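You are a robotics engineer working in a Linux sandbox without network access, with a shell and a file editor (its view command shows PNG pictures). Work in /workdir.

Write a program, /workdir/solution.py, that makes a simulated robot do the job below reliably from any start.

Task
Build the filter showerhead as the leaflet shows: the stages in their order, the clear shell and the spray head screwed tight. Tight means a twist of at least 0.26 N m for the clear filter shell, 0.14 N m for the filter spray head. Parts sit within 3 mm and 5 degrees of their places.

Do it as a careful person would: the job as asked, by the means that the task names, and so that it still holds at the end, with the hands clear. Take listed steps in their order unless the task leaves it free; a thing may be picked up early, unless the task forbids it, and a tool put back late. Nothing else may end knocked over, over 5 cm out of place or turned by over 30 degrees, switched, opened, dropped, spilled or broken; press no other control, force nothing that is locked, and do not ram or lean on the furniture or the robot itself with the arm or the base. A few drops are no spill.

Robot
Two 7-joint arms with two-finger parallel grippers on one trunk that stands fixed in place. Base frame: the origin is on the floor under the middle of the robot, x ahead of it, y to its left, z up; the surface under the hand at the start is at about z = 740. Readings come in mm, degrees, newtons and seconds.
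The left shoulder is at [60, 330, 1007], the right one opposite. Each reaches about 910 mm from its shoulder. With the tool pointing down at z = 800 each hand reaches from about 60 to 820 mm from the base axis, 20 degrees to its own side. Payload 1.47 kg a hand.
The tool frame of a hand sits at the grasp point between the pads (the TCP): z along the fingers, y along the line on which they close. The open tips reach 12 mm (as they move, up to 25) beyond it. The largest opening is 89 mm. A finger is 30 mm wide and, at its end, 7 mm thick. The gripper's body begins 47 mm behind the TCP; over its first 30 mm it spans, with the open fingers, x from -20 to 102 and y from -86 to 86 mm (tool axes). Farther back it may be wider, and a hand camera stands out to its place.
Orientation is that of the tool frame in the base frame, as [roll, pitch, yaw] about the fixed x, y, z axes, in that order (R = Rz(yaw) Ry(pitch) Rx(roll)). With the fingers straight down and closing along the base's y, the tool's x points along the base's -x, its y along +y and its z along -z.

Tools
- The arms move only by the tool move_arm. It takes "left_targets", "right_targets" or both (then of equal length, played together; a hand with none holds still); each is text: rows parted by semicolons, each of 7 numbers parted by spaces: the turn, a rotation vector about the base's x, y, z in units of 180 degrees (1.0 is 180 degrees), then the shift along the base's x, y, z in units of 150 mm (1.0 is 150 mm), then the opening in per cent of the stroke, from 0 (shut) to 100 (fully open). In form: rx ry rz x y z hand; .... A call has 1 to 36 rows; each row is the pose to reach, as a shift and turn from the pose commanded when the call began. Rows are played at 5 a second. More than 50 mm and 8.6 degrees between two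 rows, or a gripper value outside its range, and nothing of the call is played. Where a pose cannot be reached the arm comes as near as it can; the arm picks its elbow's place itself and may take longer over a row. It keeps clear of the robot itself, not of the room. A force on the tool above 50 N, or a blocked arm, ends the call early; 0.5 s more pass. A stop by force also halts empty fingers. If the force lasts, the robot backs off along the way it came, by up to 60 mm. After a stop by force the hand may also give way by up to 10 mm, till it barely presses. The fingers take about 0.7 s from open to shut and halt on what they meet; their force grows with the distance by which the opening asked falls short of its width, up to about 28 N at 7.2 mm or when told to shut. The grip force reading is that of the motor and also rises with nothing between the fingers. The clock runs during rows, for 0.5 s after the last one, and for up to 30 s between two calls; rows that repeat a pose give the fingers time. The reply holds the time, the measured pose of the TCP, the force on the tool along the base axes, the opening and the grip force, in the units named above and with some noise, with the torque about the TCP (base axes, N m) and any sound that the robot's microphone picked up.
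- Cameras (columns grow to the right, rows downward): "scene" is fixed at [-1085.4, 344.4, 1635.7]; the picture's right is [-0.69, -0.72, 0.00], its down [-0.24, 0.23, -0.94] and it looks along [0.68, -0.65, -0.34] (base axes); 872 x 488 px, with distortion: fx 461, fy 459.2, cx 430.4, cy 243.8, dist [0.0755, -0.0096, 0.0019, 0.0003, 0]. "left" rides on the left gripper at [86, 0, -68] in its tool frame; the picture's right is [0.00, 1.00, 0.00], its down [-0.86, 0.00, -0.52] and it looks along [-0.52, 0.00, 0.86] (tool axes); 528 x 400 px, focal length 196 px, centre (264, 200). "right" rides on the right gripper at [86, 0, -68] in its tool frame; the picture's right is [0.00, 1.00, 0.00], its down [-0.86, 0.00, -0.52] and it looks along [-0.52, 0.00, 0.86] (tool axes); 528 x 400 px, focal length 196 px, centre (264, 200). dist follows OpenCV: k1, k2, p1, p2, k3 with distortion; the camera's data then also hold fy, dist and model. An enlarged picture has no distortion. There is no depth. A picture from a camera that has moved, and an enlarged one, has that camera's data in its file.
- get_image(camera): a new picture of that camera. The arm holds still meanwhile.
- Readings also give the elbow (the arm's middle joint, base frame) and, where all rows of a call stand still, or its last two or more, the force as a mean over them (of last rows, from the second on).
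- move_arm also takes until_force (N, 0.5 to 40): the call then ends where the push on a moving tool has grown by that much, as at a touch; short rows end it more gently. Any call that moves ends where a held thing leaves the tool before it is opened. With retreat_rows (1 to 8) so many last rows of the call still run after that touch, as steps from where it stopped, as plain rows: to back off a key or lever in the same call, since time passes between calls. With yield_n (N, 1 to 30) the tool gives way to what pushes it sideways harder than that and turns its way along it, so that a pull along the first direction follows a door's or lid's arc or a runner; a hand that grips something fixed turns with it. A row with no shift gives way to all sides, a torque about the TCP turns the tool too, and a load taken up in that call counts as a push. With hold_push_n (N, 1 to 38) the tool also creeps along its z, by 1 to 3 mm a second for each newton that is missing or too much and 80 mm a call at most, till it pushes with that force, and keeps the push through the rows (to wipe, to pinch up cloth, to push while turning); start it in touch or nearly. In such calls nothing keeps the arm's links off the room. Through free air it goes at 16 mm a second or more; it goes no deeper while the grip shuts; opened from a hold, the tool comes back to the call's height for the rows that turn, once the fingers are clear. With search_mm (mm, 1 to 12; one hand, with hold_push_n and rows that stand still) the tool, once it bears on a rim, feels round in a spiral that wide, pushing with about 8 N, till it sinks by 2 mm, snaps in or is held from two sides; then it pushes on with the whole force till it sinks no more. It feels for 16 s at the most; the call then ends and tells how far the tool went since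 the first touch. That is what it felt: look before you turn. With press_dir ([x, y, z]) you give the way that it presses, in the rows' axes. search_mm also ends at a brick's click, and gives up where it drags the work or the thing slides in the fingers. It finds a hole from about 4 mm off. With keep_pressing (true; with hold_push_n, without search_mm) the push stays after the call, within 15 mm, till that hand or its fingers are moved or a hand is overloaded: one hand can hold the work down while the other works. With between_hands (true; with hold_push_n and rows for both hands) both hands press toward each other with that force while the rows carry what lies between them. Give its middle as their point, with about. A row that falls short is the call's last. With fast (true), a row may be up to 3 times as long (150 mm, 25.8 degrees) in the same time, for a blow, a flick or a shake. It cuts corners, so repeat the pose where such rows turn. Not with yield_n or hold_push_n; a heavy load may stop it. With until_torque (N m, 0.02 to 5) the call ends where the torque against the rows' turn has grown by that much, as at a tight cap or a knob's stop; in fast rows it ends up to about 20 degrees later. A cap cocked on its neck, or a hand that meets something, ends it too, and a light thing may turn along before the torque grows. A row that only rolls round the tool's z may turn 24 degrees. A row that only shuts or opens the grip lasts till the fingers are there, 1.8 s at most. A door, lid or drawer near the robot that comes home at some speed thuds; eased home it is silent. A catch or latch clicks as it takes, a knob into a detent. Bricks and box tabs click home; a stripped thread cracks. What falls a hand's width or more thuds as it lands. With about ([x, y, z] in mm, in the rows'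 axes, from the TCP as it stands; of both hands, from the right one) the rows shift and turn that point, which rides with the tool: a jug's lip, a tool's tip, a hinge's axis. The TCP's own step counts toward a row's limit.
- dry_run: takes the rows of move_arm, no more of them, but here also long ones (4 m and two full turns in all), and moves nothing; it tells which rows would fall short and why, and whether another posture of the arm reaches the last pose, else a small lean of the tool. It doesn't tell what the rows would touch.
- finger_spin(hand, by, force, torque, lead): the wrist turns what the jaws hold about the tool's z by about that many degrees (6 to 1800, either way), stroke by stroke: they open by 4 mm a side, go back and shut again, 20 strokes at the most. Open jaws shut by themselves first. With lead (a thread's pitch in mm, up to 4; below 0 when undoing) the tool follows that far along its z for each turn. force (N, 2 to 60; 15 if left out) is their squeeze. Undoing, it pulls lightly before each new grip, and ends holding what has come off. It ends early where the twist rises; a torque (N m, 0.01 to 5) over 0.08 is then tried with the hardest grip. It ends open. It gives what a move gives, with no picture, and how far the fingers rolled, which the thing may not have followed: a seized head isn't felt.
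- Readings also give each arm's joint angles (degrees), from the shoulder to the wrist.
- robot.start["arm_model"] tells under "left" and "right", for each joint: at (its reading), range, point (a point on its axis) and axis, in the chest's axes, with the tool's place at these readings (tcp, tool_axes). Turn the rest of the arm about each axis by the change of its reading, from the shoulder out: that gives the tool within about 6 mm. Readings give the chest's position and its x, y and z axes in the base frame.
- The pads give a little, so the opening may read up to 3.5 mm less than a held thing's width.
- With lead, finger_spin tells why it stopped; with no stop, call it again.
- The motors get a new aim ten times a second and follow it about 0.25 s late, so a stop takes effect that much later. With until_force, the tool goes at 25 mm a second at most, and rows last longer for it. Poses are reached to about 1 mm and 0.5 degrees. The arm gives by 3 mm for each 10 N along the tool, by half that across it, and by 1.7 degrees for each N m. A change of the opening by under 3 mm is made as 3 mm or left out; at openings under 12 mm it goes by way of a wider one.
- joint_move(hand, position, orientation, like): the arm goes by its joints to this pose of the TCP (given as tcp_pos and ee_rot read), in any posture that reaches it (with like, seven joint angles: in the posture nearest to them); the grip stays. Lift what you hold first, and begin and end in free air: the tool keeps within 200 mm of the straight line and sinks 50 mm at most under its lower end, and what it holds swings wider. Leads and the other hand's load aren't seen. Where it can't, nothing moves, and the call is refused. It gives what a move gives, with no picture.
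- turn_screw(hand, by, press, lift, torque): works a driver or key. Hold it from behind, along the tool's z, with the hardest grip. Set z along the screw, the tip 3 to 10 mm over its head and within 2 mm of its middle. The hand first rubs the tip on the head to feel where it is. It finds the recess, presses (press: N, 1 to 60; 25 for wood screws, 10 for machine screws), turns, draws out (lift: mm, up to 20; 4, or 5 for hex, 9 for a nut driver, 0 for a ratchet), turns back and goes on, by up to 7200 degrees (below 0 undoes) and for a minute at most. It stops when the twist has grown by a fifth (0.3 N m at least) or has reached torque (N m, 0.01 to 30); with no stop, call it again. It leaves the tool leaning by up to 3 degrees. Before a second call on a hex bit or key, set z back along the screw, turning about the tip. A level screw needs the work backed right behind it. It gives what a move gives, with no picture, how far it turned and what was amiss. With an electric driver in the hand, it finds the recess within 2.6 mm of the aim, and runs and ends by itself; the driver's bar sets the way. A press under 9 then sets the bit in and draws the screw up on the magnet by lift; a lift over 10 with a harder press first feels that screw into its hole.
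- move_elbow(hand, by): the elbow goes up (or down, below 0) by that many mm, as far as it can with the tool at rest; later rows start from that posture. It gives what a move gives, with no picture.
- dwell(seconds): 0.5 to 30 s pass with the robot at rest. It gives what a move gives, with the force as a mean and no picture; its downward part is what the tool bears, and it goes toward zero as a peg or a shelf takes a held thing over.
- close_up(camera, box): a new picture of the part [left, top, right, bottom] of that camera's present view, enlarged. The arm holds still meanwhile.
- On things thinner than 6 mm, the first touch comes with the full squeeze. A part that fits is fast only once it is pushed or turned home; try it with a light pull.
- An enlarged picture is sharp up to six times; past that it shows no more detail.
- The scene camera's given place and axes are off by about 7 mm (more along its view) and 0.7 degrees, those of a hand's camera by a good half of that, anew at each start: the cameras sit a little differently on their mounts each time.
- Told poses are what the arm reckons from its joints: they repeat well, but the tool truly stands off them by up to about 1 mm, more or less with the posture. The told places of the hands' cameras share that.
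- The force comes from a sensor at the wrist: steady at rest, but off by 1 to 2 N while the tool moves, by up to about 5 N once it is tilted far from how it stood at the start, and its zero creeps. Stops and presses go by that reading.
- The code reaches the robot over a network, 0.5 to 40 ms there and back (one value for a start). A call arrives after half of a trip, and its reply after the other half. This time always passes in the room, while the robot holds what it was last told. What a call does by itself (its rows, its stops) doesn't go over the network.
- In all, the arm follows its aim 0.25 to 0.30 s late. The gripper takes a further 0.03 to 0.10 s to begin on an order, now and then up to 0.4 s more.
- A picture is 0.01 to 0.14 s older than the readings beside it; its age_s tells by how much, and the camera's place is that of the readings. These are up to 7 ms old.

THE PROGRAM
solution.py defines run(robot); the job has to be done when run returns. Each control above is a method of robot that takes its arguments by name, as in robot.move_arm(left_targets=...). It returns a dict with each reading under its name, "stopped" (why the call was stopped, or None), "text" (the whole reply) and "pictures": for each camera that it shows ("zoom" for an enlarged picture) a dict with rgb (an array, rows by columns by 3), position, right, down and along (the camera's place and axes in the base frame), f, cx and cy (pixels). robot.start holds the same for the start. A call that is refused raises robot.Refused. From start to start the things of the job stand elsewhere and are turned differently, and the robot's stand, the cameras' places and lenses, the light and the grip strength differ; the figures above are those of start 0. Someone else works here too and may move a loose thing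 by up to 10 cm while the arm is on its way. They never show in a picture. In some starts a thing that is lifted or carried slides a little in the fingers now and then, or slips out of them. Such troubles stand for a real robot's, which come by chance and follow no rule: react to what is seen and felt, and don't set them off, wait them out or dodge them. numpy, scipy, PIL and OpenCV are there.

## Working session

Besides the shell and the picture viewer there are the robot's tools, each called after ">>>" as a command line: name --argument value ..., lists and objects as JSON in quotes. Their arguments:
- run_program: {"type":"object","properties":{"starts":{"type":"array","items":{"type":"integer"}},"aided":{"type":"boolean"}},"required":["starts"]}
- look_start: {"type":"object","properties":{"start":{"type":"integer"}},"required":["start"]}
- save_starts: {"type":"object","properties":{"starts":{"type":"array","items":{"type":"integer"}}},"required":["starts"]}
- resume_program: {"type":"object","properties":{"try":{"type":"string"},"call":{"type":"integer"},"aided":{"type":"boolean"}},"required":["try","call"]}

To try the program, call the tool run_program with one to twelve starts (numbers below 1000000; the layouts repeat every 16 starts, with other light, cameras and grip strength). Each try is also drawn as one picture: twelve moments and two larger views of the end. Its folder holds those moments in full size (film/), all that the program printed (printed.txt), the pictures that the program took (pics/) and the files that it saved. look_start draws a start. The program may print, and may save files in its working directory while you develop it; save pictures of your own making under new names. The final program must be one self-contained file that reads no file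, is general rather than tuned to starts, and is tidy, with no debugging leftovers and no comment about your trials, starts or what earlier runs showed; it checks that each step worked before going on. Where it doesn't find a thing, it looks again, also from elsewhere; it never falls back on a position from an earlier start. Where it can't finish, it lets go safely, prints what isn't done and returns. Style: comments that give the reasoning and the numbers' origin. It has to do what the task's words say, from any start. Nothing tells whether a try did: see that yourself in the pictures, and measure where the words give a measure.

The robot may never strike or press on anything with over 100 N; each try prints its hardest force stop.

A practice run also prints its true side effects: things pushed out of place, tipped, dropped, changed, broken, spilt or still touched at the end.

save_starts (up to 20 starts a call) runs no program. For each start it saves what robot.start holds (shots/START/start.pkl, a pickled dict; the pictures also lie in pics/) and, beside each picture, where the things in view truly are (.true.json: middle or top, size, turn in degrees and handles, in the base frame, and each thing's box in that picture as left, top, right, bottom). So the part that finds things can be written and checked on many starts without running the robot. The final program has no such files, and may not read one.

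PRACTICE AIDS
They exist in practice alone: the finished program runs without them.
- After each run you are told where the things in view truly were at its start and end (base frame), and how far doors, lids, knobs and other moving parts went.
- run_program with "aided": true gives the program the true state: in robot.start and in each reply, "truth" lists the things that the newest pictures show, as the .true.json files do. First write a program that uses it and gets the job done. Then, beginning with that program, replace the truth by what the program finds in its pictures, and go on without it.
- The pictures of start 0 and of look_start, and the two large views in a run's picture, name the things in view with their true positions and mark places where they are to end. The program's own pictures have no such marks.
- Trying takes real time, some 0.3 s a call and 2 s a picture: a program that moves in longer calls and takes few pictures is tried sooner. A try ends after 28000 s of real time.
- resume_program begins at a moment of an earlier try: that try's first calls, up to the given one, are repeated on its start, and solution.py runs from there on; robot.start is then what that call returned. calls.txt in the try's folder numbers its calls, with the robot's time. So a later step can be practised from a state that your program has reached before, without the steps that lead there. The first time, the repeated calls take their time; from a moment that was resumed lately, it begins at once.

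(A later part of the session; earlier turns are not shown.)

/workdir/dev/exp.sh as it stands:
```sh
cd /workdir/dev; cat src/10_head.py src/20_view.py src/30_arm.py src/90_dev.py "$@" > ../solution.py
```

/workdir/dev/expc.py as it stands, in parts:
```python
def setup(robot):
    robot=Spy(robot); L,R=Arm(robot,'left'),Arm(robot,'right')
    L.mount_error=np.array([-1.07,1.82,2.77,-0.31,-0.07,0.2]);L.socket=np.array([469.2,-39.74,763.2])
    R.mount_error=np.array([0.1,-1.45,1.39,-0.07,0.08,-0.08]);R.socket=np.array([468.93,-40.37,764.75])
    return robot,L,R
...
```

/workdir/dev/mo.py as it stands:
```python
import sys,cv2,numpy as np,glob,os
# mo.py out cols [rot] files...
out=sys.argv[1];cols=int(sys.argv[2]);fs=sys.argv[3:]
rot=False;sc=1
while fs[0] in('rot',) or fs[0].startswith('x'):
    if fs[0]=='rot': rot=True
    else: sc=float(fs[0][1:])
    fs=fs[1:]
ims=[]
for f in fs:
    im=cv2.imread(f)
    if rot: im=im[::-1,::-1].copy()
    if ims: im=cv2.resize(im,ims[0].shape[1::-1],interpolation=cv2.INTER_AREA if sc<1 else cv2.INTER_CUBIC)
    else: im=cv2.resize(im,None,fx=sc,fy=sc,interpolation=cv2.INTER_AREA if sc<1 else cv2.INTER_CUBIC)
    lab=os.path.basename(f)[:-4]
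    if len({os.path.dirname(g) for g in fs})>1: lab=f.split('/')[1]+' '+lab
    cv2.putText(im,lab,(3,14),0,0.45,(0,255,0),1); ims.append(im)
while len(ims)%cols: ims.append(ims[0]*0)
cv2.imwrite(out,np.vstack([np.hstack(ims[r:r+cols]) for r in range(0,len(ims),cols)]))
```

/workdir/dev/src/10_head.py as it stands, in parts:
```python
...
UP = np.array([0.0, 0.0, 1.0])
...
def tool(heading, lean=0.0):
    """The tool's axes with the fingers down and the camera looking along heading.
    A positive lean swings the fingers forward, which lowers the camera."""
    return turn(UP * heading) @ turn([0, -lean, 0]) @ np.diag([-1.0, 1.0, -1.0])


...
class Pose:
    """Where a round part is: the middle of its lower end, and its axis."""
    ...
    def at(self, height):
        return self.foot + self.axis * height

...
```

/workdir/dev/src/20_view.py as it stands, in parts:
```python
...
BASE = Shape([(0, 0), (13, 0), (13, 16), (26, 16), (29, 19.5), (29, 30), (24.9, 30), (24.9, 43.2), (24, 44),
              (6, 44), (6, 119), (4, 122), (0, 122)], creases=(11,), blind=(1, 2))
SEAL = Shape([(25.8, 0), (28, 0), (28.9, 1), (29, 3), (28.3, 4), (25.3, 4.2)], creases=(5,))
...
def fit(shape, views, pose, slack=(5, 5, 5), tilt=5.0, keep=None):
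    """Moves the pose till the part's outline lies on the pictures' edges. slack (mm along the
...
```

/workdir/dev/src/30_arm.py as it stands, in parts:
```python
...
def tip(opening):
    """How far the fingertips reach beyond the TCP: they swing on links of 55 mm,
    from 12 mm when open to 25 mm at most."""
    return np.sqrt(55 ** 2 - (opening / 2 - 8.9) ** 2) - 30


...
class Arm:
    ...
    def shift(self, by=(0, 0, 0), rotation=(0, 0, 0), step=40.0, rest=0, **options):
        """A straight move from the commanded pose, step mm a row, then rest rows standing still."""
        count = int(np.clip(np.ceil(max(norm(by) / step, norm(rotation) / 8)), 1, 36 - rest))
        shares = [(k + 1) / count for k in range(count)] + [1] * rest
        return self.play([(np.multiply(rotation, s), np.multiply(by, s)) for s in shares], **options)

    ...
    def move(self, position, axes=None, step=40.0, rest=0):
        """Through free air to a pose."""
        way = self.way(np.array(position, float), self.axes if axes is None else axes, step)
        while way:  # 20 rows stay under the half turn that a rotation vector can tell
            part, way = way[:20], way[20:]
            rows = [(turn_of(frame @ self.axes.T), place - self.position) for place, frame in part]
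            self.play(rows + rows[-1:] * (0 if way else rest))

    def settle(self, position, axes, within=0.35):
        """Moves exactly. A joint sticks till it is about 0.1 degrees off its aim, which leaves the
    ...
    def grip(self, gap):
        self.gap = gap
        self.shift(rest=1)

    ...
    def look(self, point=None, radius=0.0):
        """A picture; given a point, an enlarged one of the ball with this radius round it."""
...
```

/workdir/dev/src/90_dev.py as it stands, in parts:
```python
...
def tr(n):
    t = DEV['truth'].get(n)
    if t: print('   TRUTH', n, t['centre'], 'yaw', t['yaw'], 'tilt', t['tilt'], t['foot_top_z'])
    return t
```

View /workdir/dev/a.png

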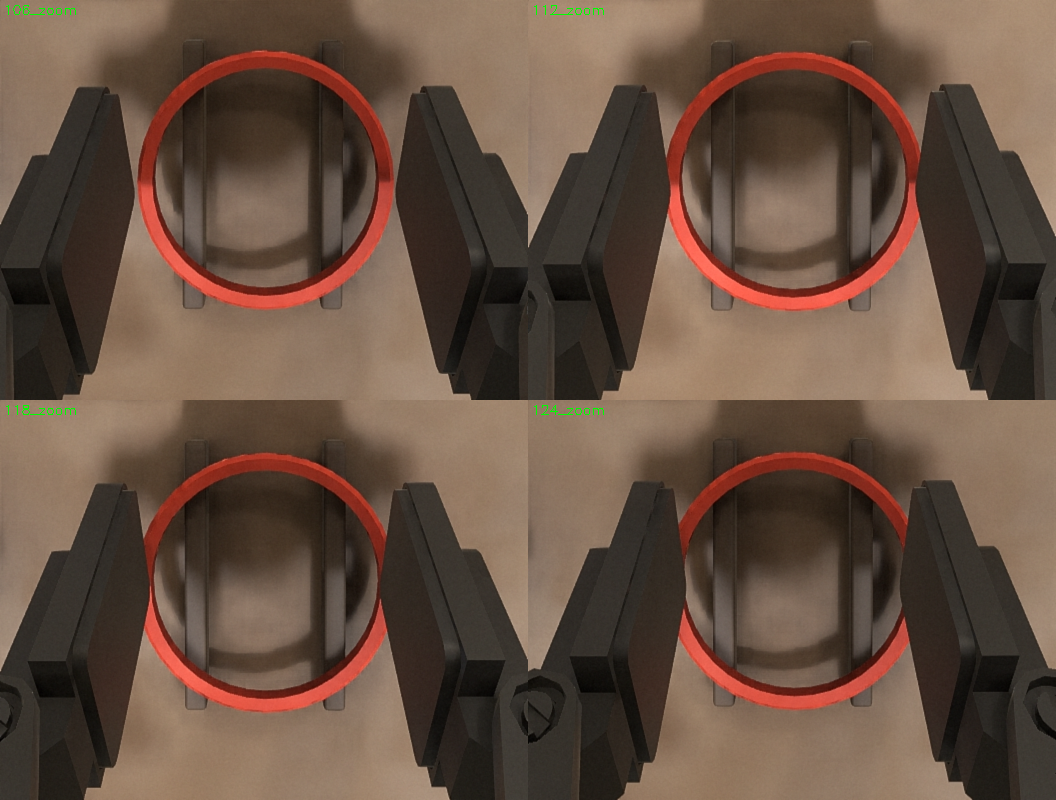

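View /workdir/start0/pics/000_left.png

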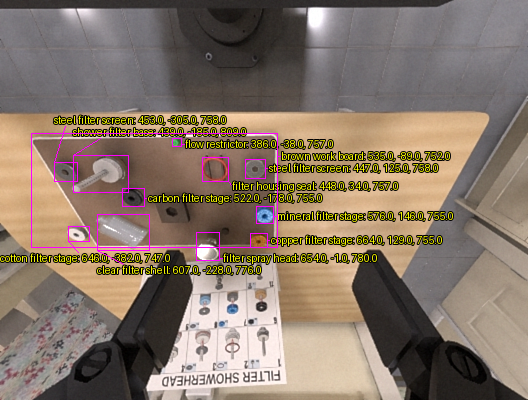

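```bash
cd /workdir && cat > dev/exp4.py <<'E'
def run(robot):
    robot,L,R=setup(robot); a=L
    for g in (53,51,49,46,42):
        a.grip(g); a.shift(UP*15,step=5,rest=3); a.look(a.position-UP*18,38); tr('seal'); a.shift(-UP*14,step=5,until_force=3); a.grip(70); a.move([360.3,84.6,774.7],step=5,rest=1)
E
bash dev/exp.sh expc.py exp4.py
```

```text
(no output)
```

>>> resume_program --try "runs/012_start6" --call 80 --aided true

```text
start 6: the program ran to its end; ended at 155 s after 31 calls; force stops 0; side effects: none; picture: runs/014_start6/film.png
truly, at the start (base frame, mm): shower filter base middle [340.0, 6.0, 809.0], turned -81.0 degrees; filter housing seal middle [359.0, 84.0, 757.0], turned -90.0 degrees; steel filter screen middle [359.0, 175.0, 758.0], turned -90.0 degrees; cotton filter stage middle [578.0, -199.0, 755.0], turned -50.0 degrees; copper filter stage middle [507.0, 267.0, 747.0], turned 11.0 degrees; carbon filter stage middle [386.0, -134.0, 755.0], turned 153.0 degrees; mineral filter stage middle [477.0, 158.0, 755.0], turned 78.0 degrees; steel filter screen middle [359.0, -255.0, 758.0], turned -90.0 degrees; flow restrictor middle [438.0, -137.0, 757.0], turned -26.0 degrees; clear filter shell middle [566.0, -114.0, 776.0], turned -123.0 degrees; filter spray head middle [586.0, 222.0, 780.0], turned -98.0 degrees; brown work board middle [444.0, -40.0, 752.0], turned -90.0 degrees; shower filter leaflet middle [749.0, -10.0, 873.0], turned -93.0 degrees
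truly, at the end (base frame, mm): shower filter base middle [469.0, -40.0, 809.0], turned -90.0 degrees; filter housing seal middle [360.0, 87.0, 757.0], turned -91.0 degrees; steel filter screen middle [359.0, 175.0, 758.0], turned -90.0 degrees; cotton filter stage middle [578.0, -199.0, 755.0], turned -50.0 degrees; copper filter stage middle [507.0, 267.0, 747.0], turned 11.0 degrees; carbon filter stage middle [386.0, -134.0, 755.0], turned 153.0 degrees; mineral filter stage middle [477.0, 158.0, 755.0], turned 78.0 degrees; steel filter screen middle [359.0, -255.0, 758.0], turned -90.0 degrees; filter spray head middle [586.0, 222.0, 780.0], turned -98.0 degrees; brown work board middle [444.0, -40.0, 752.0], turned -90.0 degrees; purple work board middle [524.0, -50.0, 536.0], turned -90.0 degrees; shower filter leaflet middle [749.0, -10.0, 873.0], turned -93.0 degrees
the force on the tool changed by as much as was asked; the commanded pose now lies on the row's line, as far along as the tool got
  #12 shift<grip l t133.7 p[360.   84.5 785.8] h180 F[-0.3 -0.4 -0.2] T[ 0.04 -0.03  0.04] op70.0 g0.1
  #13 move l t135.1 p[360.4  84.7 774.9] h180 F[ 0.  -0.2 -0.2] T[ 0.03 -0.01  0.03] op70.0 g0.0
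  #14 shift<grip l t136.3 p[360.3  84.5 775.4] h180 F[-0.9 -0.4  2.4] T[ 0.05 -0.01  0.05] op49.6 g1.4
  #15 shift l t138.0 p[360.6  85.2 789.4] h180 F[-0.3 -0.3 -0.3] T[ 0.03 -0.07  0.03] op48.8 g0.0
   TRUTH seal [359.0, 86.0, 757.0] yaw -90.0 tilt 0 [755.0, 759.0]
  #17 shift l t139.1 p[360.9  85.2 786.3] h180 F[-0.2  0.4  1.4] T[0.04 0.   0.05] op49.2 g0.1 stopped in row 3 (left hand): the force on the tool changed by as much as was asked; the commanded pose now lies on the row's line, as far along as the tool got
  #18 shift<grip l t140.2 p[360.9  85.2 786.3] h180 F[-0.2  0.   0. ] T[ 0.   -0.03  0.02] op70.0 g0.1
  #19 move l t141.6 p[359.9  84.7 774.8] h180 F[-0.1 -0.1  0.2] T[0.   0.   0.02] op70.0 g0.1
  #20 shift<grip l t143.0 p[359.3  84.5 775.8] h180 F[-1.6  0.2  4.4] T[0.04 0.06 0.02] op46.8 g1.7
  #21 shift l t144.7 p[359.9  84.7 789.8] h180 F[-0.1 -0.4 -0.2] T[ 0.05 -0.04  0.04] op46.0 g0.0
   TRUTH seal [360.0, 85.0, 757.0] yaw -91.0 tilt 0 [755.0, 759.0]
  #23 shift l t145.8 p[360.   84.  786.6] h180 F[-0.2 -0.1  0.5] T[ 0.03 -0.04  0.03] op46.0 g0.0 stopped in row 3 (left hand): the force on the tool changed by as much as was asked; the commanded pose now lies on the row's line, as far along as the tool got
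  #24 shift<grip l t147.2 p[360.   84.  786.6] h180 F[-0.4 -0.2 -0.1] T[ 0.03 -0.05  0.03] op70.0 g0.0
  #25 move l t148.5 p[360.3  84.8 774.2] h180 F[-0.2 -0.2  0.1] T[ 0.03 -0.02  0.03] op70.0 g0.1
  #26 shift<grip l t149.7 p[359.9  84.4 776.1] h180 F[-1.9  0.3  5.8] T[0.06 0.05 0.06] op43.2 g1.4
  #27 shift l t151.5 p[360.3  84.9 789.8] h180 F[-0.2 -0.2 -0.1] T[ 0.02 -0.04  0.02] op42.0 g0.1
   TRUTH seal [360.0, 86.0, 757.0] yaw -91.0 tilt 0 [755.0, 759.0]
  #29 shift l t152.5 p[360.3  84.3 786.8] h180 F[-1.2 -0.2  2. ] T[-0.01 -0.01  0.01] op42.0 g0.1 stopped in row 3 (left hand): the force on the tool changed by as much as was asked; the commanded pose now lies on the row's line, as far along as the tool got
  #30 shift<grip l t153.9 p[360.3  85.1 786.7] h180 F[-0.2 -0.2 -0.1] T[ 0.02 -0.03  0.03] op70.0 g0.1
  #31 move l t155.3 p[360.4  84.  774.9] h180 F[-0.1 -0.3 -0.1] T[ 0.03 -0.02  0.03] op70.0 g0.0
```

```bash
cd /workdir && cat runs/014_start6/printed.txt | cut -c1-150 | head -14; cat runs/012_start6/printed.txt | cut -c1-200; cat runs/011_start6/printed.txt | cut -c1-200 | tail -30; cat runs/010_start6/printed.txt | cut -c1-200 | tail -30;  ls runs/009_start6/pics runs/010_start6/pics runs/011_start6/pics
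```

```text
  #1 __init__<setup l t122.0 p[360.3  84.6 774.7] h180 F[-0.1 -0.3  0. ] T[0.04 0.   0.04] op78.0 g0.1
  #1 __init__<setup r t122.0 p[ 330.8 -399.1 1059.7] h110 F[ 0.  -0.6 -0.1] T[ 0.09 -0.02  0.  ] op40.0 g0.1
  #2 shift<grip l t123.2 p[360.3  84.6 774.9] h180 F[-0.2 -0.1  1.2] T[0.09 0.01 0.04] op53.2 g0.4
  #3 shift l t124.9 p[360.2  85.1 789.7] h180 F[ 0.  -0.4 -0.2] T[ 0.05 -0.03  0.04] op52.8 g0.0
   TRUTH seal [359.0, 85.0, 757.0] yaw -90.0 tilt 0 [755.0, 759.0]
  #5 shift l t126.0 p[360.2  84.7 785.4] h180 F[-1.2  0.3  2.7] T[0.04 0.01 0.04] op52.8 g0.3 stopped in row 3 (left hand): the force on the tool chan
  #6 shift<grip l t127.2 p[360.2  84.7 785.4] h180 F[-0.2 -0.3 -0.1] T[ 0.02 -0.03  0.03] op70.0 g0.2
  #7 move l t128.6 p[360.6  84.6 775.5] h180 F[-0.1 -0.2  0.1] T[ 0.02 -0.01  0.03] op70.0 g0.0
  #8 shift<grip l t129.7 p[360.5  84.7 775.2] h180 F[0.3 0.  2.1] T[ 0.05 -0.02  0.04] op51.6 g0.9
  #9 shift l t131.5 p[359.9  84.8 789.9] h180 F[-0.2 -0.2 -0.2] T[ 0.02 -0.03  0.02] op50.8 g0.0
   TRUTH seal [359.0, 85.0, 757.0] yaw -90.0 tilt 0 [755.0, 759.0]
  #11 shift l t132.6 p[360.   84.6 785.8] h180 F[-0.6  0.1  1.3] T[ 0.05 -0.01  0.05] op50.8 g0.1 stopped in row 3 (left hand): the force on the tool 
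  #12 shift<grip l t133.7 p[360.   84.5 785.8] h180 F[-0.3 -0.4 -0.2] T[ 0.04 -0.03  0.04] op70.0 g0.1
  #13 move l t135.1 p[360.4  84.7 774.9] h180 F[ 0.  -0.2 -0.2] T[ 0.03 -0.01  0.03] op70.0 g0.0
  #1 __init__<setup l t105.9 p[ 330.2  399.6 1059.9] h110 F[-0.2  0.   0.3] T[-0.01 -0.02  0.01] op88.8 g0.1
  #1 __init__<setup r t105.9 p[468.  -40.5 922.5] h99 F[0.1 0.2 0. ] T[-0.03  0.01  0.01] op40.0 g0.0
  #2 home r t108.4 p[ 330.2 -399.5 1059.8] h110 F[ 0.2 -0.6 -0.2] T[0.08 0.01 0.  ] op40.0 g0.0
  #3 move<ring l t109.8 p[329.8 399.2 929.3] h110 F[-0.2  0.   0.2] T[-0.01 -0.03  0.01] op78.0 g0.0
  #4 move<ring l t112.9 p[359.3  85.  930.7] h180 F[ 0.3 -0.3  0. ] T[0.02 0.02 0.03] op78.0 g0.0
  #5 move<ring l t114.5 p[360.1  84.4 824.6] h180 F[ 0.1 -0.3  0. ] T[0.04 0.   0.05] op78.0 g0.2
seal lying [359.05  84.82 754.31] axis [-0.  0.  1.] fit 0.84
   TRUTH seal [359.0, 84.0, 757.0] yaw -90.0 tilt 0 [755.0, 759.0]
  #7 move<settle<ring l t115.8 p[359.7  85.1 789.6] h180 F[-0.3  0.  -0.2] T[-0.02 -0.05  0.01] op78.0 g0.0
  #8 settle<ring l t117.1 p[360.2  84.1 789.4] h180 F[ 0.1 -0.3 -0.2] T[0.04 0.   0.04] op78.0 g0.0
  #9 settle<ring l t118.5 p[359.6  85.4 788.7] h180 F[ 0.  -0.4 -0.2] T[ 0.06 -0.02  0.04] op78.0 g0.0
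  #10 settle<ring l t119.8 p[360.   84.6 789.5] h180 F[ 0.1 -0.2  0.1] T[0.02 0.01 0.03] op78.0 g0.3
  #11 shift<ring l t121.0 p[360.2  84.7 774.5] h180 F[-0.1 -0.3  0. ] T[0.04 0.   0.05] op78.0 g0.1
  #12 shift<grip<ring l t122.9 p[360.1  84.7 774.7] h180 F[-0.1 -0.3  0. ] T[ 0.04 -0.01  0.04] op54.5 g0.0
  #13 shift<ring l t124.3 p[359.8  84.4 794.6] h180 F[-0.2 -0.3 -0.1] T[ 0.03 -0.03  0.03] op55.5 g0.9
  #14 move<ring l t125.7 p[359.7  85.  929.9] h180 F[ 0.  -0.3 -0.2] T[ 0.04 -0.02  0.05] op54.8 g0.0
  #15 move<ring l t128.4 p[451.4  11.5 907.1] h110 F[-0.2  0.3 -0.3] T[-0.08 -0.04  0.02] op54.8 g0.1
tube [468.91 -39.76 748.15] axis [0. 0. 1.] fit 0.94
held [451.16  12.43 887.21] axis [-0.01  0.    1.  ] fit 0.00 -> [451.69  11.52 890.56] axis [-0.04  0.04  1.  ] fit 0.18
   TRUTH seal [358.0, 84.0, 757.0] yaw -90.0 tilt 0 [755.0, 759.0]
Traceback (most recent call last):
  File "solution.py", line 540, in run
    ring(L,'seal',SEAL,Pose([359,84.5,755]),180,-30,2,7,30,110,7)
    ~~~~^^^^^^^^^^^^^^^^^^^^^^^^^^^^^^^^^^^^^^^^^^^^^^^^^^^^^^^^^
  File "solution.py", line 531, in ring
    assert Q2.quality>.3 and B.quality>.4
           ^^^^^^^^^^^^^^^^^^^^^^^^^^^^^^
AssertionError
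  #223 settle<ring r t379.2 p[ 359.7 -253.   792.2] h90 F[ 0.1 -0.3  0.5] T[0.06 0.   0.02] op64.8 g0.2
  #224 settle<ring r t380.4 p[ 358.4 -252.5  792.4] h90 F[0.  0.  0.5] T[0.   0.   0.02] op64.8 g0.0
  #225 settle<ring r t381.6 p[ 359.8 -252.5  792.4] h90 F[-0.1 -0.6  0.7] T[ 0.1  -0.04  0.03] op64.8 g0.1
  #226 settle<ring r t382.7 p[ 358.  -252.5  792.4] h90 F[ 0.  -0.7  0.6] T[ 0.11 -0.02  0.01] op64.8 g0.0
  #227 shift<ring r t384.0 p[ 358.7 -252.5  782.8] h90 F[-0.4 -0.5  1.2] T[0.03 0.   0.03] op64.8 g0.2 stopped in row 3 (right hand): the force on the tool changed by as much as was asked; the command
  #228 shift<grip<ring r t385.6 p[ 358.2 -252.7  782.7] h90 F[ 0.1 -0.6  0.6] T[0.09 0.01 0.03] op0.0 g20.2
  #229 shift<ring r t386.9 p[ 358.7 -252.   802.9] h90 F[0.2 0.2 0.3] T[-0.03  0.02  0.03] op0.0 g20.1
  #230 move<ring r t388.3 p[ 358.4 -252.5  930.3] h90 F[-0.3  0.   0.7] T[ 0.   -0.06  0.02] op0.0 g20.5
  #231 move<ring r t390.5 p[468.7 -85.5 907.6] h90 F[ 0.1 -0.3  0.8] T[0.05 0.   0.03] op0.0 g20.1
tube [468.84 -40.41 748.8 ] axis [-0. -0.  1.] fit 0.11
held [468.67 -85.5  888.27] axis [ 0. -0.  1.] fit 0.00 -> [468.75 -85.86 887.1 ] axis [ 0.02 -0.04  1.  ] fit 0.08
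   TRUTH screen1 [280.0, -224.0, 750.0] yaw -138.0 tilt 180 [748.0, 752.0]
  #234 move<ring r t391.6 p[468.2 -39.6 909.4] h90 F[ 0.1 -0.6  0.8] T[0.09 0.   0.03] op0.0 g20.2
  #235 move<settle<ring r t392.5 p[467.6 -39.7 894.3] h90 F[-0.2 -0.1  0.6] T[ 0.02 -0.04  0.03] op0.0 g19.7
  #236 settle<ring r t393.7 p[469.  -39.7 894.7] h90 F[ 0.1 -0.1  0.9] T[0.02 0.02 0.03] op0.0 g19.8
  #237 settle<ring r t394.9 p[468.2 -40.3 894. ] h90 F[ 0.2 -0.1  0.8] T[0.02 0.03 0.03] op0.0 g20.3
  #238 settle<ring r t396.0 p[468.1 -40.3 894.5] h90 F[0.1 0.  0.9] T[-0.01  0.01  0.03] op0.0 g20.2
  #239 settle<ring r t397.2 p[467.8 -39.4 893.6] h90 F[-0.1 -0.2  0.1] T[ 0.03 -0.02  0.03] op0.0 g20.0
  #240 settle<ring r t398.3 p[467.8 -40.1 894.6] h90 F[ 0.5 -0.2  0.7] T[0.03 0.07 0.02] op0.0 g20.3
  #241 settle<ring r t399.5 p[468.3 -39.7 894.6] h90 F[ 0.4 -0.1  0.8] T[0.03 0.06 0.03] op0.0 g20.2
  #242 settle<ring r t400.7 p[467.6 -39.5 893.8] h90 F[ 0.2 -0.1  1.2] T[0.02 0.03 0.02] op0.0 g19.7
  #243 settle<ring r t401.8 p[468.3 -39.  894.9] h90 F[ 0.2 -0.4  0.3] T[0.05 0.02 0.02] op0.0 g20.2
  #244 settle<ring r t403.0 p[468.  -40.6 893.7] h90 F[-0.2 -0.2  0.9] T[ 0.03 -0.02  0.03] op0.0 g20.0
  #245 settle<ring r t404.1 p[468.  -39.3 894.4] h90 F[ 0.  -0.4  0.4] T[ 0.06 -0.01  0.03] op0.0 g19.6
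  #246 shift<ring r t405.5 p[468.3 -39.8 878.4] h90 F[0.2 0.2 0.6] T[-0.02  0.03  0.02] op0.0 g19.7
   TRUTH screen1 [280.0, -224.0, 750.0] yaw -138.0 tilt 180 [748.0, 752.0]
  #248 shift<grip<ring r t406.9 p[468.2 -39.9 878.4] h90 F[0.4 0.  0.7] T[0.   0.01 0.02] op54.8 g0.0
  #249 shift<ring r t408.4 p[467.9 -39.5 988.8] h90 F[ 0.2 -0.1  0.9] T[0.02 0.02 0.03] op54.8 g0.1
   TRUTH screen1 [280.0, -224.0, 750.0] yaw -138.0 tilt 180 [748.0, 752.0]
   TRUTH base [432.0, -28.0, 809.0] yaw -90.0 tilt 0 [748.0, 870.0]
y-.3
[[ 0.7 -0.4 -0.3  0.4  0.3  0.3  0.   0. ]
 [ 2.1  1.6  1.7  0.8  0.9  0.9 -0.5 -0.4]
 [-0.2 -0.2 -0.2  0.   0.   0.  -0.1 -0.1]]
  rot sd [0.   0.   0.03]
z+-10
[[ 0.   0.1  0.2  0.2  0.1  0.3  0.4  0.2  0.4  0.4]
 [-0.2 -0.5 -0.1 -0.2 -0.6 -0.3 -0.3 -0.3 -0.3 -0.3]
 [ 9.4 -0.4  9.8 -0.4  9.9 -0.2  9.9 -0.2 10.1 -0.8]]
  rot sd [0.   0.   0.05]
z-2
[[  0.4   0.3   0.5   0.5   0.5   0.5   0.5   0.5   0.3   0.5]
 [ -0.3  -0.3  -0.4  -0.3  -0.2  -0.3  -0.2  -0.3  -0.2  -0.3]
 [ -2.6  -4.6  -6.4  -8.8 -10.4 -12.6 -14.6 -16.5 -18.7 -20.5]]
  rot sd [0. 0. 0.]
z+2
[[  0.3   0.4   0.5   0.6   0.5   0.6   0.7   0.5   0.6   0.7]
 [ -0.5  -0.4  -0.4  -0.6  -0.1  -0.2  -0.3  -0.3  -0.4  -0.4]
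 [-18.5 -16.3 -14.5 -12.5 -10.3  -8.2  -6.5  -4.2  -2.2  -0.2]]
  rot sd [0.   0.   0.05]
rot
[[ 0.7  0.7  0.7  0.7  0.7  0.7  0.7  0.7  0.7  0.7]
 [-0.4 -0.4 -0.4 -0.4 -0.4 -0.4 -0.4 -0.4 -0.4 -0.4]
 [-0.3 -0.3 -0.3 -0.3 -0.3 -0.3 -0.3 -0.3 -0.3 -0.3]]
  rot sd [0.   0.   0.03]
x+-20
[[20.8  0.3 20.   0.5 20.2 -0.3]
 [-0.5 -0.4 -0.4 -0.6  0.1 -0.6]
 [-0.4 -0.6  0.1 -0.4 -0.6 -0.4]]
  rot sd [0.   0.   0.05]
runs/009_start6/pics:
086_zoom.json
086_zoom.png

runs/010_start6/pics:
087_zoom.json
087_zoom.png

runs/011_start6/pics:
087_zoom.json
087_zoom.png
094_zoom.json
094_zoom.png
103_zoom.json
103_zoom.png
104_zoom.json
104_zoom.png
132_zoom.json
132_zoom.png
134_zoom.json
134_zoom.png
137_zoom.json
137_zoom.png
142_zoom.json
142_zoom.png
158_zoom.json
158_zoom.png
159_zoom.json
159_zoom.png
171_zoom.json
171_zoom.png
174_zoom.json
174_zoom.png
180_zoom.json
180_zoom.png
193_zoom.json
193_zoom.png
194_zoom.json
194_zoom.png
202_zoom.json
202_zoom.png
205_zoom.json
205_zoom.png
211_zoom.json
211_zoom.png
229_zoom.json
229_zoom.png
230_zoom.json
230_zoom.png
244_zoom.json
244_zoom.png
247_zoom.json
247_zoom.png
253_zoom.json
253_zoom.png
262_zoom.json
262_zoom.png
263_zoom.json
263_zoom.png
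275_zoom.json
275_zoom.png
278_zoom.json
278_zoom.png
284_zoom.json
284_zoom.png
302_zoom.json
302_zoom.png
303_zoom.json
303_zoom.png
316_zoom.json
316_zoom.png
319_zoom.json
319_zoom.png
324_zoom.json
324_zoom.png
342_zoom.json
342_zoom.png
343_zoom.json
343_zoom.png
358_zoom.json
358_zoom.png
361_zoom.json
361_zoom.png
```

```bash
cd /workdir && cat runs/011_start6/printed.txt | cut -c1-180 | head -60; python3 dev/mo.py dev/a.png 3 runs/011_start6/pics/{094,103,104,132,134,137}_zoom.png
```

```text
  #1 __init__<setup l t105.9 p[ 330.2  399.6 1059.9] h110 F[-0.1  0.   0.3] T[-0.02 -0.01  0.01] op88.8 g0.1
  #1 __init__<setup r t105.9 p[468.  -40.5 922.5] h99 F[0.  0.2 0.1] T[-0.03  0.    0.01] op40.0 g0.0
  #2 home r t107.6 p[ 329.7 -400.5 1060.1] h110 F[ 0.  -0.4  0.1] T[ 0.06 -0.01  0.  ] op40.0 g0.0
  #3 move<ring l t109.0 p[329.7 399.1 929.4] h110 F[-0.3  0.  -0.1] T[-0.01 -0.03  0.01] op78.0 g0.0
  #4 move<ring l t112.5 p[359.   84.9 930.8] h180 F[-0.1 -0.2  0. ] T[0.02 0.   0.02] op78.0 g0.0
  #5 move<ring l t114.0 p[360.2  85.2 824.8] h180 F[ 0.  -0.4 -0.1] T[0.04 0.   0.04] op78.0 g0.2
seal lying [359.25  84.77 754.52] axis [-0.    0.01  1.  ] fit 0.85
   TRUTH seal [359.0, 84.0, 757.0] yaw -90.0 tilt 0 [755.0, 759.0]
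  #7 move<settle<ring l t115.3 p[360.6  84.6 788.7] h180 F[ 0.  -0.2  0. ] T[0.02 0.01 0.02] op78.0 g0.0
  #8 settle<ring l t116.4 p[360.2  84.9 789.8] h180 F[-0.1 -0.3 -0.2] T[ 0.03 -0.03  0.05] op78.0 g0.1
  #9 shift<ring l t117.6 p[359.8  84.2 774.7] h180 F[-0.1 -0.3  0. ] T[ 0.04 -0.01  0.03] op78.0 g0.0
  #10 shift<grip<ring l t119.2 p[359.   85.4 776.5] h180 F[-7.1  2.6 11.9] T[0.6  0.26 0.52] op37.2 g27.7
  #11 shift<ring l t120.5 p[360.1  85.5 792.7] h180 F[-1.2  0.7 -8.4] T[0.28 0.11 0.26] op37.2 g28.0
  #12 move<ring l t121.9 p[360.   85.3 932.1] h181 F[ 1.6 -1.2 -9.9] T[0.14 0.   0.51] op37.2 g28.0
  #13 move<ring l t124.7 p[451.1  10.6 907.3] h109 F[-0.2  0.2 -0.5] T[-0.07 -0.04  0.02] op25.6 g27.7 heard: thud, thud
tube [467.65 -37.54 746.79] axis [ 0.02 -0.03  1.  ] fit 0.23
held [450.8   11.47 887.4 ] axis [-0.  0.  1.] fit 0.00 -> [450.92  12.92 885.14] axis [-0.01 -0.03  1.  ] fit 0.22
   TRUTH seal [452.0, 7.0, 877.0] yaw -158.0 tilt 34 [859.0, 895.0]
  #16 move<ring l t125.8 p[471.2 -44.8 908.8] h110 F[-0.3  0.   0. ] T[-0.04 -0.01  0.01] op25.6 g27.4
  #17 move<settle<ring l t126.8 p[471.1 -43.5 893.4] h110 F[-0.3  0.1 -0.3] T[-0.06 -0.05  0.03] op25.6 g27.9
  #18 settle<ring l t127.9 p[471.2 -43.2 893.8] h110 F[-0.2  0.2 -0.5] T[-0.06 -0.04  0.02] op25.6 g27.8
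  #19 settle<ring l t129.1 p[470.6 -43.4 893.6] h110 F[-0.2  0.3 -0.2] T[-0.06 -0.04  0.03] op25.6 g28.4
  #20 settle<ring l t130.2 p[471.5 -44.2 893.4] h110 F[-0.4  0.2 -0.3] T[-0.06 -0.06  0.03] op25.6 g27.7
  #21 settle<ring l t131.4 p[471.2 -43.6 894.3] h110 F[-0.2  0.2 -0.3] T[-0.05 -0.01  0.02] op25.6 g28.0
  #22 settle<ring l t132.6 p[470.9 -43.4 894.2] h110 F[-0.1  0.3 -0.4] T[-0.09 -0.01  0.  ] op25.6 g28.1
  #23 settle<ring l t133.7 p[471.  -43.6 894.1] h110 F[-0.3  0.2 -0.4] T[-0.07 -0.04  0.03] op25.6 g28.5
  #24 settle<ring l t134.9 p[471.3 -43.2 894. ] h110 F[-0.2  0.5 -0.3] T[-0.1  -0.03  0.01] op25.6 g27.6
  #25 settle<ring l t136.1 p[470.5 -44.  893.2] h110 F[-0.2  0.2 -0.2] T[-0.04 -0.03  0.02] op25.6 g27.9
  #26 settle<ring l t137.2 p[471.6 -43.4 893.7] h110 F[-0.3  0.2 -0.4] T[-0.07 -0.04  0.02] op25.6 g27.8
  #27 settle<ring l t138.4 p[471.5 -43.5 894.4] h110 F[ 0.   0.2 -0.3] T[-0.06  0.    0.01] op25.6 g28.2
  #28 move<settle<ring l t139.9 p[475.  -51.3 843.6] h111 F[  2.  -12.3  33. ] T[0.93 0.96 0.31] op25.6 g27.5
  #29 settle<ring l t140.8 p[475.8 -50.7 844.3] h111 F[ 0.1 -0.4  0.8] T[-0.04  0.01  0.02] op25.6 g27.4 stopped in row 2 (left hand): the force on the tool passed its limit at 67 
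  #30 settle<ring l t142.0 p[475.4 -51.2 844. ] h110 F[  3.2 -12.8  34.1] T[0.99 1.04 0.31] op25.6 g28.0
  #31 settle<ring l t142.9 p[475.9 -50.8 844.4] h110 F[ 0.3 -0.3  0.6] T[0.02 0.03 0.  ] op25.6 g27.5 stopped in row 2 (left hand): the force on the tool passed its limit at 64 N (
  #32 settle<ring l t144.1 p[476.2 -50.5 843.8] h110 F[  2.8 -13.9  33.7] T[0.98 1.05 0.36] op25.6 g28.1
  #33 settle<ring l t144.9 p[476.7 -49.9 843.1] h111 F[-0.3 -0.3 -0.2] T[-0.06 -0.04  0.04] op25.6 g28.1 stopped in row 2 (left hand): the force on the tool passed its limit at 61 
  #34 settle<ring l t146.1 p[476.8 -50.7 841.6] h110 F[  5.9 -14.2  27.4] T[0.91 0.98 0.38] op25.6 g27.7
  #35 settle<ring l t147.1 p[476.8 -50.9 841.7] h110 F[ 0.4 -0.4 -0.1] T[-0.05  0.    0.01] op25.6 g28.0 stopped in row 3 (left hand): the force on the tool passed its limit at 57 
  #36 settle<ring l t148.2 p[476.9 -50.6 841.5] h111 F[  7.1 -15.7  27.9] T[0.98 1.01 0.42] op25.6 g28.5
  #37 settle<ring l t149.2 p[476.8 -50.7 841.5] h111 F[-0.2 -0.5 -0.6] T[-0.08 -0.08  0.06] op25.6 g27.6 stopped in row 3 (left hand): the force on the tool passed its limit at 58 
  #38 settle<ring l t150.3 p[476.8 -50.6 841.4] h111 F[  6.  -15.7  27.8] T[0.95 1.02 0.42] op25.6 g28.3
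  #40 shift<ring l t151.5 p[477.2 -50.5 840.8] h111 F[-0.3 -0.2 -0.1] T[-0.05 -0.04  0.03] op25.6 g27.2 stopped in row 3 (left hand): the force on the tool changed by as much as wa
   TRUTH seal [478.0, -54.0, 811.0] yaw -157.0 tilt 34 [792.0, 830.0]
  #42 shift<grip<ring l t152.9 p[476.9 -49.8 840.9] h111 F[-0.2  0.3 -0.3] T[-0.07 -0.04  0.01] op68.4 g0.1
  #43 shift<ring l t154.5 p[476.8 -50.  951.3] h111 F[-0.4  0.2 -0.3] T[-0.06 -0.03  0.02] op68.4 g0.3
   TRUTH seal [481.0, -49.0, 773.0] yaw -136.0 tilt 58 [738.0, 809.0]
   TRUTH base [445.0, -31.0, 809.0] yaw -90.0 tilt 0 [748.0, 870.0]
  #45 move<ring l t155.2 p[477.  -50.7 930.2] h111 F[-0.2  0.3 -0.4] T[-0.08 -0.04  0.02] op64.8 g0.0
  #46 move<ring l t157.2 p[358.4 175.  930. ] h90 F[ 0.   0.  -0.2] T[-0.03 -0.01  0.01] op64.3 g0.1
  #47 move<ring l t158.8 p[359.2 175.3 826.9] h90 F[-0.2  0.5 -0.1] T[-0.08 -0.01  0.02] op64.3 g0.0
screen0 lying [359.23 174.98 754.99] axis [ 0.02 -0.02  1.  ] fit 0.27
   TRUTH screen0 [347.0, 194.0, 760.0] yaw -82.0 tilt 30 [744.0, 777.0]
  #49 move<settle<ring l t160.0 p[359.8 175.7 792.3] h90 F[-0.2  0.4 -0.1] T[-0.07 -0.02  0.03] op64.3 g0.1
  #50 settle<ring l t161.1 p[360.2 174.6 791.2] h90 F[-0.3  0.4 -0.2] T[-0.08 -0.02  0.02] op64.3 g0.0
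  #51 settle<ring l t162.3 p[359.6 174.2 792. ] h90 F[-0.3  0.3 -0.2] T[-0.08 -0.03  0.02] op64.3 g0.2
  #52 settle<ring l t163.5 p[359.  174.8 792. ] h90 F[-0.3  0.4 -0.4] T[-0.1  -0.02  0.02] op64.3 g0.1
  #53 settle<ring l t164.6 p[359.7 174.8 791.7] h90 F[-0.2  0.4 -0.3] T[-0.1  -0.03  0.03] op64.3 g0.1
  #54 settle<ring l t165.8 p[359.4 174.4 791.3] h90 F[-0.2  0.4 -0.4] T[-0.1  -0.02  0.02] op64.3 g0.0
  #55 settle<ring l t166.9 p[359.2 175.  791.9] h90 F[-0.4  0.3 -0.2] T[-0.06 -0.05  0.04] op64.3 g0.0
  #56 settle<ring l t168.1 p[359.7 175.1 792. ] h90 F[-0.3  0.1 -0.3] T[-0.06 -0.03  0.03] op64.3 g0.1
```

View /workdir/dev/a.png

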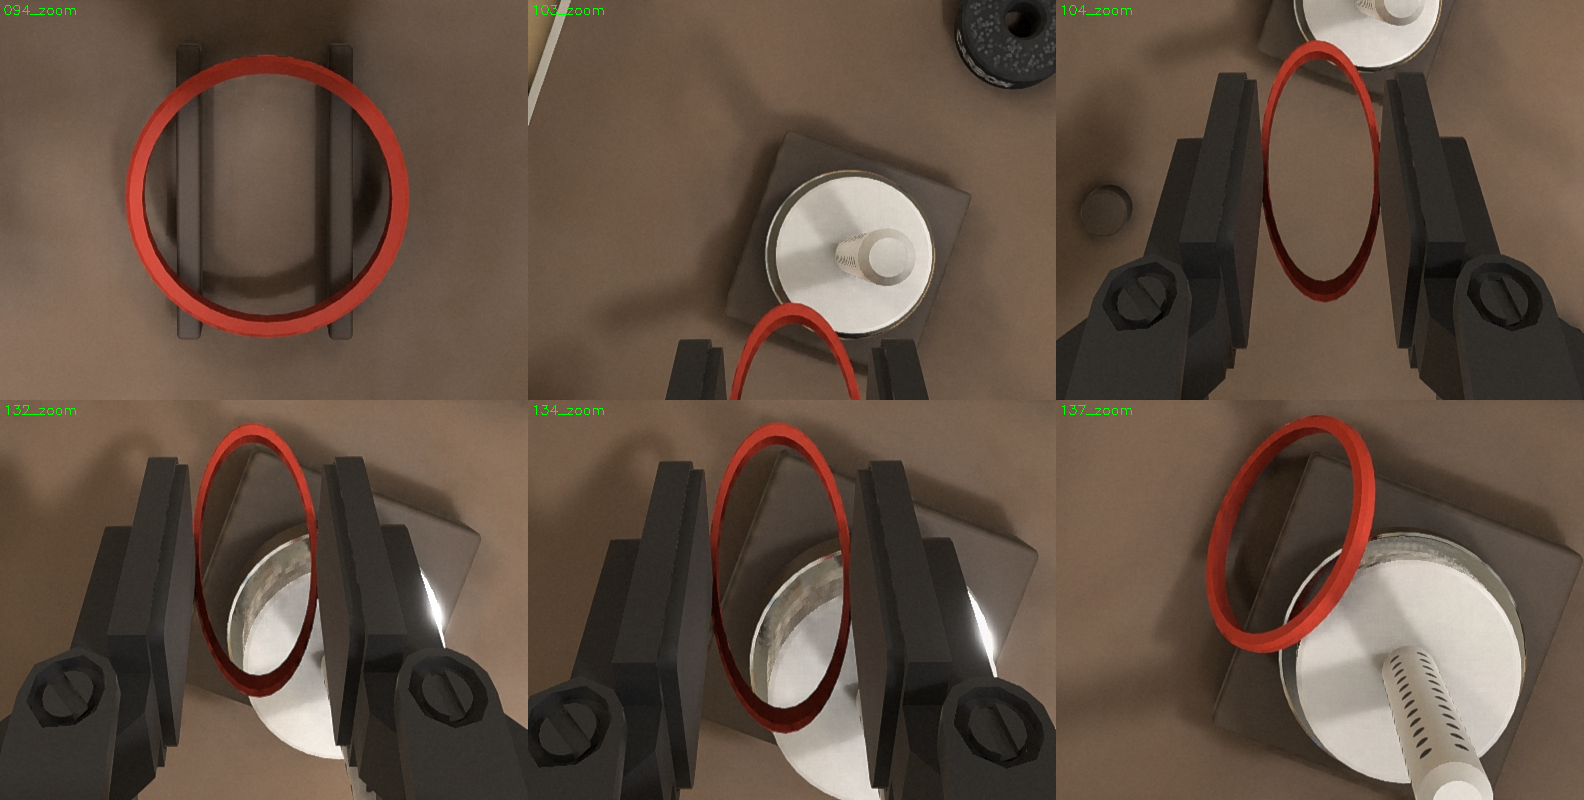

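```bash
cd /workdir
cat > dev/exp5.py <<'E'
def run(robot):
    robot,L,R=setup(robot); a=L
    a.shift(UP*60)
    lean=-48; Rt=tool(90,lean); t=np.radians(-lean); P=Pose([359,84.5,755]); d=5.5
    # middle of the chord that the ring's plane cuts off the pad's corner
    g=np.array([-16+d/np.sin(t)/2,0,tip(5)-d/np.cos(t)/2])
    side=Rt[:,1]*26.8
    a.gap=20; a.move(P.at(60)+side-Rt@g,Rt,rest=2)
    v=a.look(P.at(2),40); P=fit(SEAL,[v],P); print(P); P.foot[2]=754.8; P.axis=UP
    a.settle(P.at(17)+side-Rt@g,Rt); a.shift(-UP*15,step=5,until_force=6); a.look(P.at(2),40); a.grip(0); a.look(P.at(2),40); tr('seal'); a.shift(UP*20,step=5); tr('seal'); a.look(P.at(22),40)
    held=Pose(g+Rt.T@(-UP*2-side),Rt.T@UP)
    a.move([*a.position[:2],930])
    B=Pose(a.socket-UP*16)
    a.move(B.at(135)-Rt@held.foot,Rt,rest=2)
    v=a.look(B.at(90),50); B=fit(BASE,[v],B,(1,1,1),1,keep=lambda p,v:p[:,2]>748+29.5); print('tube',B)
    Q=Pose(a.position+a.axes@held.foot,a.axes@held.axis);v=a.look(Q.at(2),38); Q2=fit(SEAL,[v],Q); print('held',Q,'->',Q2); tr('seal')
    assert Q2.quality>.3 and B.quality>.4
    held=Pose((Q2.foot-a.position)@a.axes,Q2.axis@a.axes)
    a.move(B.at(125)-Rt@held.foot,Rt); a.shift(-UP*70,step=10,until_force=5); a.look(B.at(50),45); tr('seal')
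E
bash dev/exp.sh expc.py exp5.py
```

```text
(no output)
```

>>> resume_program --try "runs/012_start6" --call 80 --aided true

```text
start 6: the program ran to its end; ended at 144 s after 20 calls; force stops 0; side effects: sf seal is still touched; picture: runs/015_start6/film.png
truly, at the start (base frame, mm): shower filter base middle [340.0, 6.0, 809.0], turned -81.0 degrees; filter housing seal middle [359.0, 84.0, 757.0], turned -90.0 degrees; steel filter screen middle [359.0, 175.0, 758.0], turned -90.0 degrees; cotton filter stage middle [578.0, -199.0, 755.0], turned -50.0 degrees; copper filter stage middle [507.0, 267.0, 747.0], turned 11.0 degrees; carbon filter stage middle [386.0, -134.0, 755.0], turned 153.0 degrees; mineral filter stage middle [477.0, 158.0, 755.0], turned 78.0 degrees; steel filter screen middle [359.0, -255.0, 758.0], turned -90.0 degrees; flow restrictor middle [438.0, -137.0, 757.0], turned -26.0 degrees; clear filter shell middle [566.0, -114.0, 776.0], turned -123.0 degrees; filter spray head middle [586.0, 222.0, 780.0], turned -98.0 degrees; brown work board middle [444.0, -40.0, 752.0], turned -90.0 degrees; shower filter leaflet middle [749.0, -10.0, 873.0], turned -93.0 degrees
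truly, at the end (base frame, mm): shower filter base middle [469.0, -40.0, 809.0], turned -90.0 degrees; filter housing seal middle [469.0, -39.0, 805.0], turned -89.0 degrees; steel filter screen middle [359.0, 175.0, 758.0], turned -90.0 degrees; cotton filter stage middle [578.0, -199.0, 755.0], turned -50.0 degrees; copper filter stage middle [507.0, 267.0, 747.0], turned 11.0 degrees; carbon filter stage middle [386.0, -134.0, 755.0], turned 153.0 degrees; mineral filter stage middle [477.0, 158.0, 755.0], turned 78.0 degrees; steel filter screen middle [359.0, -255.0, 758.0], turned -90.0 degrees; flow restrictor middle [438.0, -137.0, 757.0], turned -26.0 degrees; clear filter shell middle [578.0, -123.0, 776.0], turned -37.0 degrees; filter spray head middle [586.0, 222.0, 780.0], turned -98.0 degrees; brown work board middle [444.0, -40.0, 752.0], turned -90.0 degrees; shower filter leaflet middle [749.0, -10.0, 873.0], turned -93.0 degrees; purple work board middle [524.0, -50.0, 536.0], turned -90.0 degrees
  #1 __init__<setup l t122.0 p[360.3  84.6 774.7] h180 F[-0.2 -0.3  0.1] T[ 0.04 -0.01  0.05] op78.0 g0.1
  #1 __init__<setup r t122.0 p[ 330.8 -399.1 1059.7] h110 F[-0.2 -0.5 -0.1] T[ 0.07 -0.05  0.  ] op40.0 g0.1
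  #2 shift l t123.0 p[360.3  84.6 835.1] h180 F[-0.3 -0.8 -0.1] T[ 0.08 -0.04  0.07] op88.8 g0.0
  #3 move l t128.3 p[331.6  92.1 837. ] h90 F[-0.3  0.6 -0.8] T[-0.17 -0.02  0.02] op19.6 g0.1
[359.34  84.64 754.74] axis [0.01 0.   1.  ] fit 0.83
  #5 move<settle l t129.7 p[333.   91.3 794.6] h90 F[-0.3  0.3 -0.3] T[-0.09 -0.03  0.03] op19.6 g0.0
  #6 settle l t131.1 p[332.7  91.3 794.9] h90 F[-0.1  0.5 -0.5] T[-0.12 -0.01  0.01] op19.6 g0.0
  #7 settle l t132.4 p[332.7  91.5 794.8] h90 F[-0.3  0.4 -0.6] T[-0.13 -0.02  0.04] op19.6 g0.0
  #8 shift l t133.6 p[332.6  91.8 779.7] h90 F[-0.4  0.3 -0.7] T[-0.13 -0.03  0.05] op19.6 g0.1
  #10 shift<grip l t134.8 p[332.6  91.8 779.7] h90 F[-0.4  0.3 -0.6] T[-0.13 -0.03  0.05] op4.0 g25.3
   TRUTH seal [360.0, 85.0, 759.0] yaw -89.0 tilt 4 [755.0, 762.0]
  #12 shift l t136.2 p[332.6  91.7 800. ] h90 F[-0.3  0.5 -0.7] T[-0.15 -0.02  0.04] op4.0 g25.5
   TRUTH seal [360.0, 85.0, 779.0] yaw -89.0 tilt 4 [775.0, 783.0]
  #14 move l t137.6 p[333.2  92.  929.9] h90 F[-0.5  0.8 -1.1] T[-0.21 -0.04  0.05] op4.0 g25.8
  #15 move l t139.6 p[441.8 -33.3 906.9] h90 F[-0.4  0.6 -0.4] T[-0.13 -0.04  0.04] op4.0 g25.7
tube [469.09 -39.84 747.92] axis [-0. -0.  1.] fit 0.80
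held [468.5  -40.42 881.95] axis [0. 0. 1.] fit 0.00 -> [469.11 -39.89 884.17] axis [-0.01 -0.01  1.  ] fit 0.88
   TRUTH seal [469.0, -40.0, 886.0] yaw -90.0 tilt 4 [882.0, 890.0]
  #18 move l t140.5 p[441.7 -33.2 895.8] h90 F[-0.2  0.6 -0.4] T[-0.12 -0.01  0.04] op4.0 g25.4
  #19 shift l t143.9 p[442.1 -32.7 825.5] h90 F[-0.3  0.4 -0.7] T[-0.14 -0.02  0.04] op4.0 g26.2
   TRUTH seal [469.0, -39.0, 805.0] yaw -89.0 tilt 5 [800.0, 810.0]
```

```bash
cd /workdir && ls runs/015_start6/pics; tail -3 runs/015_start6/calls.txt; python3 dev/mo.py dev/a.png 3 $(ls runs/015_start6/pics/*zoom.png | tail -6)
```

```text
107_zoom.json
107_zoom.png
112_zoom.json
112_zoom.png
114_zoom.json
114_zoom.png
117_zoom.json
117_zoom.png
120_zoom.json
120_zoom.png
121_zoom.json
121_zoom.png
125_zoom.json
125_zoom.png
98 140.5 s move_arm
99 143.9 s move_arm
100 143.9 s close_up
```

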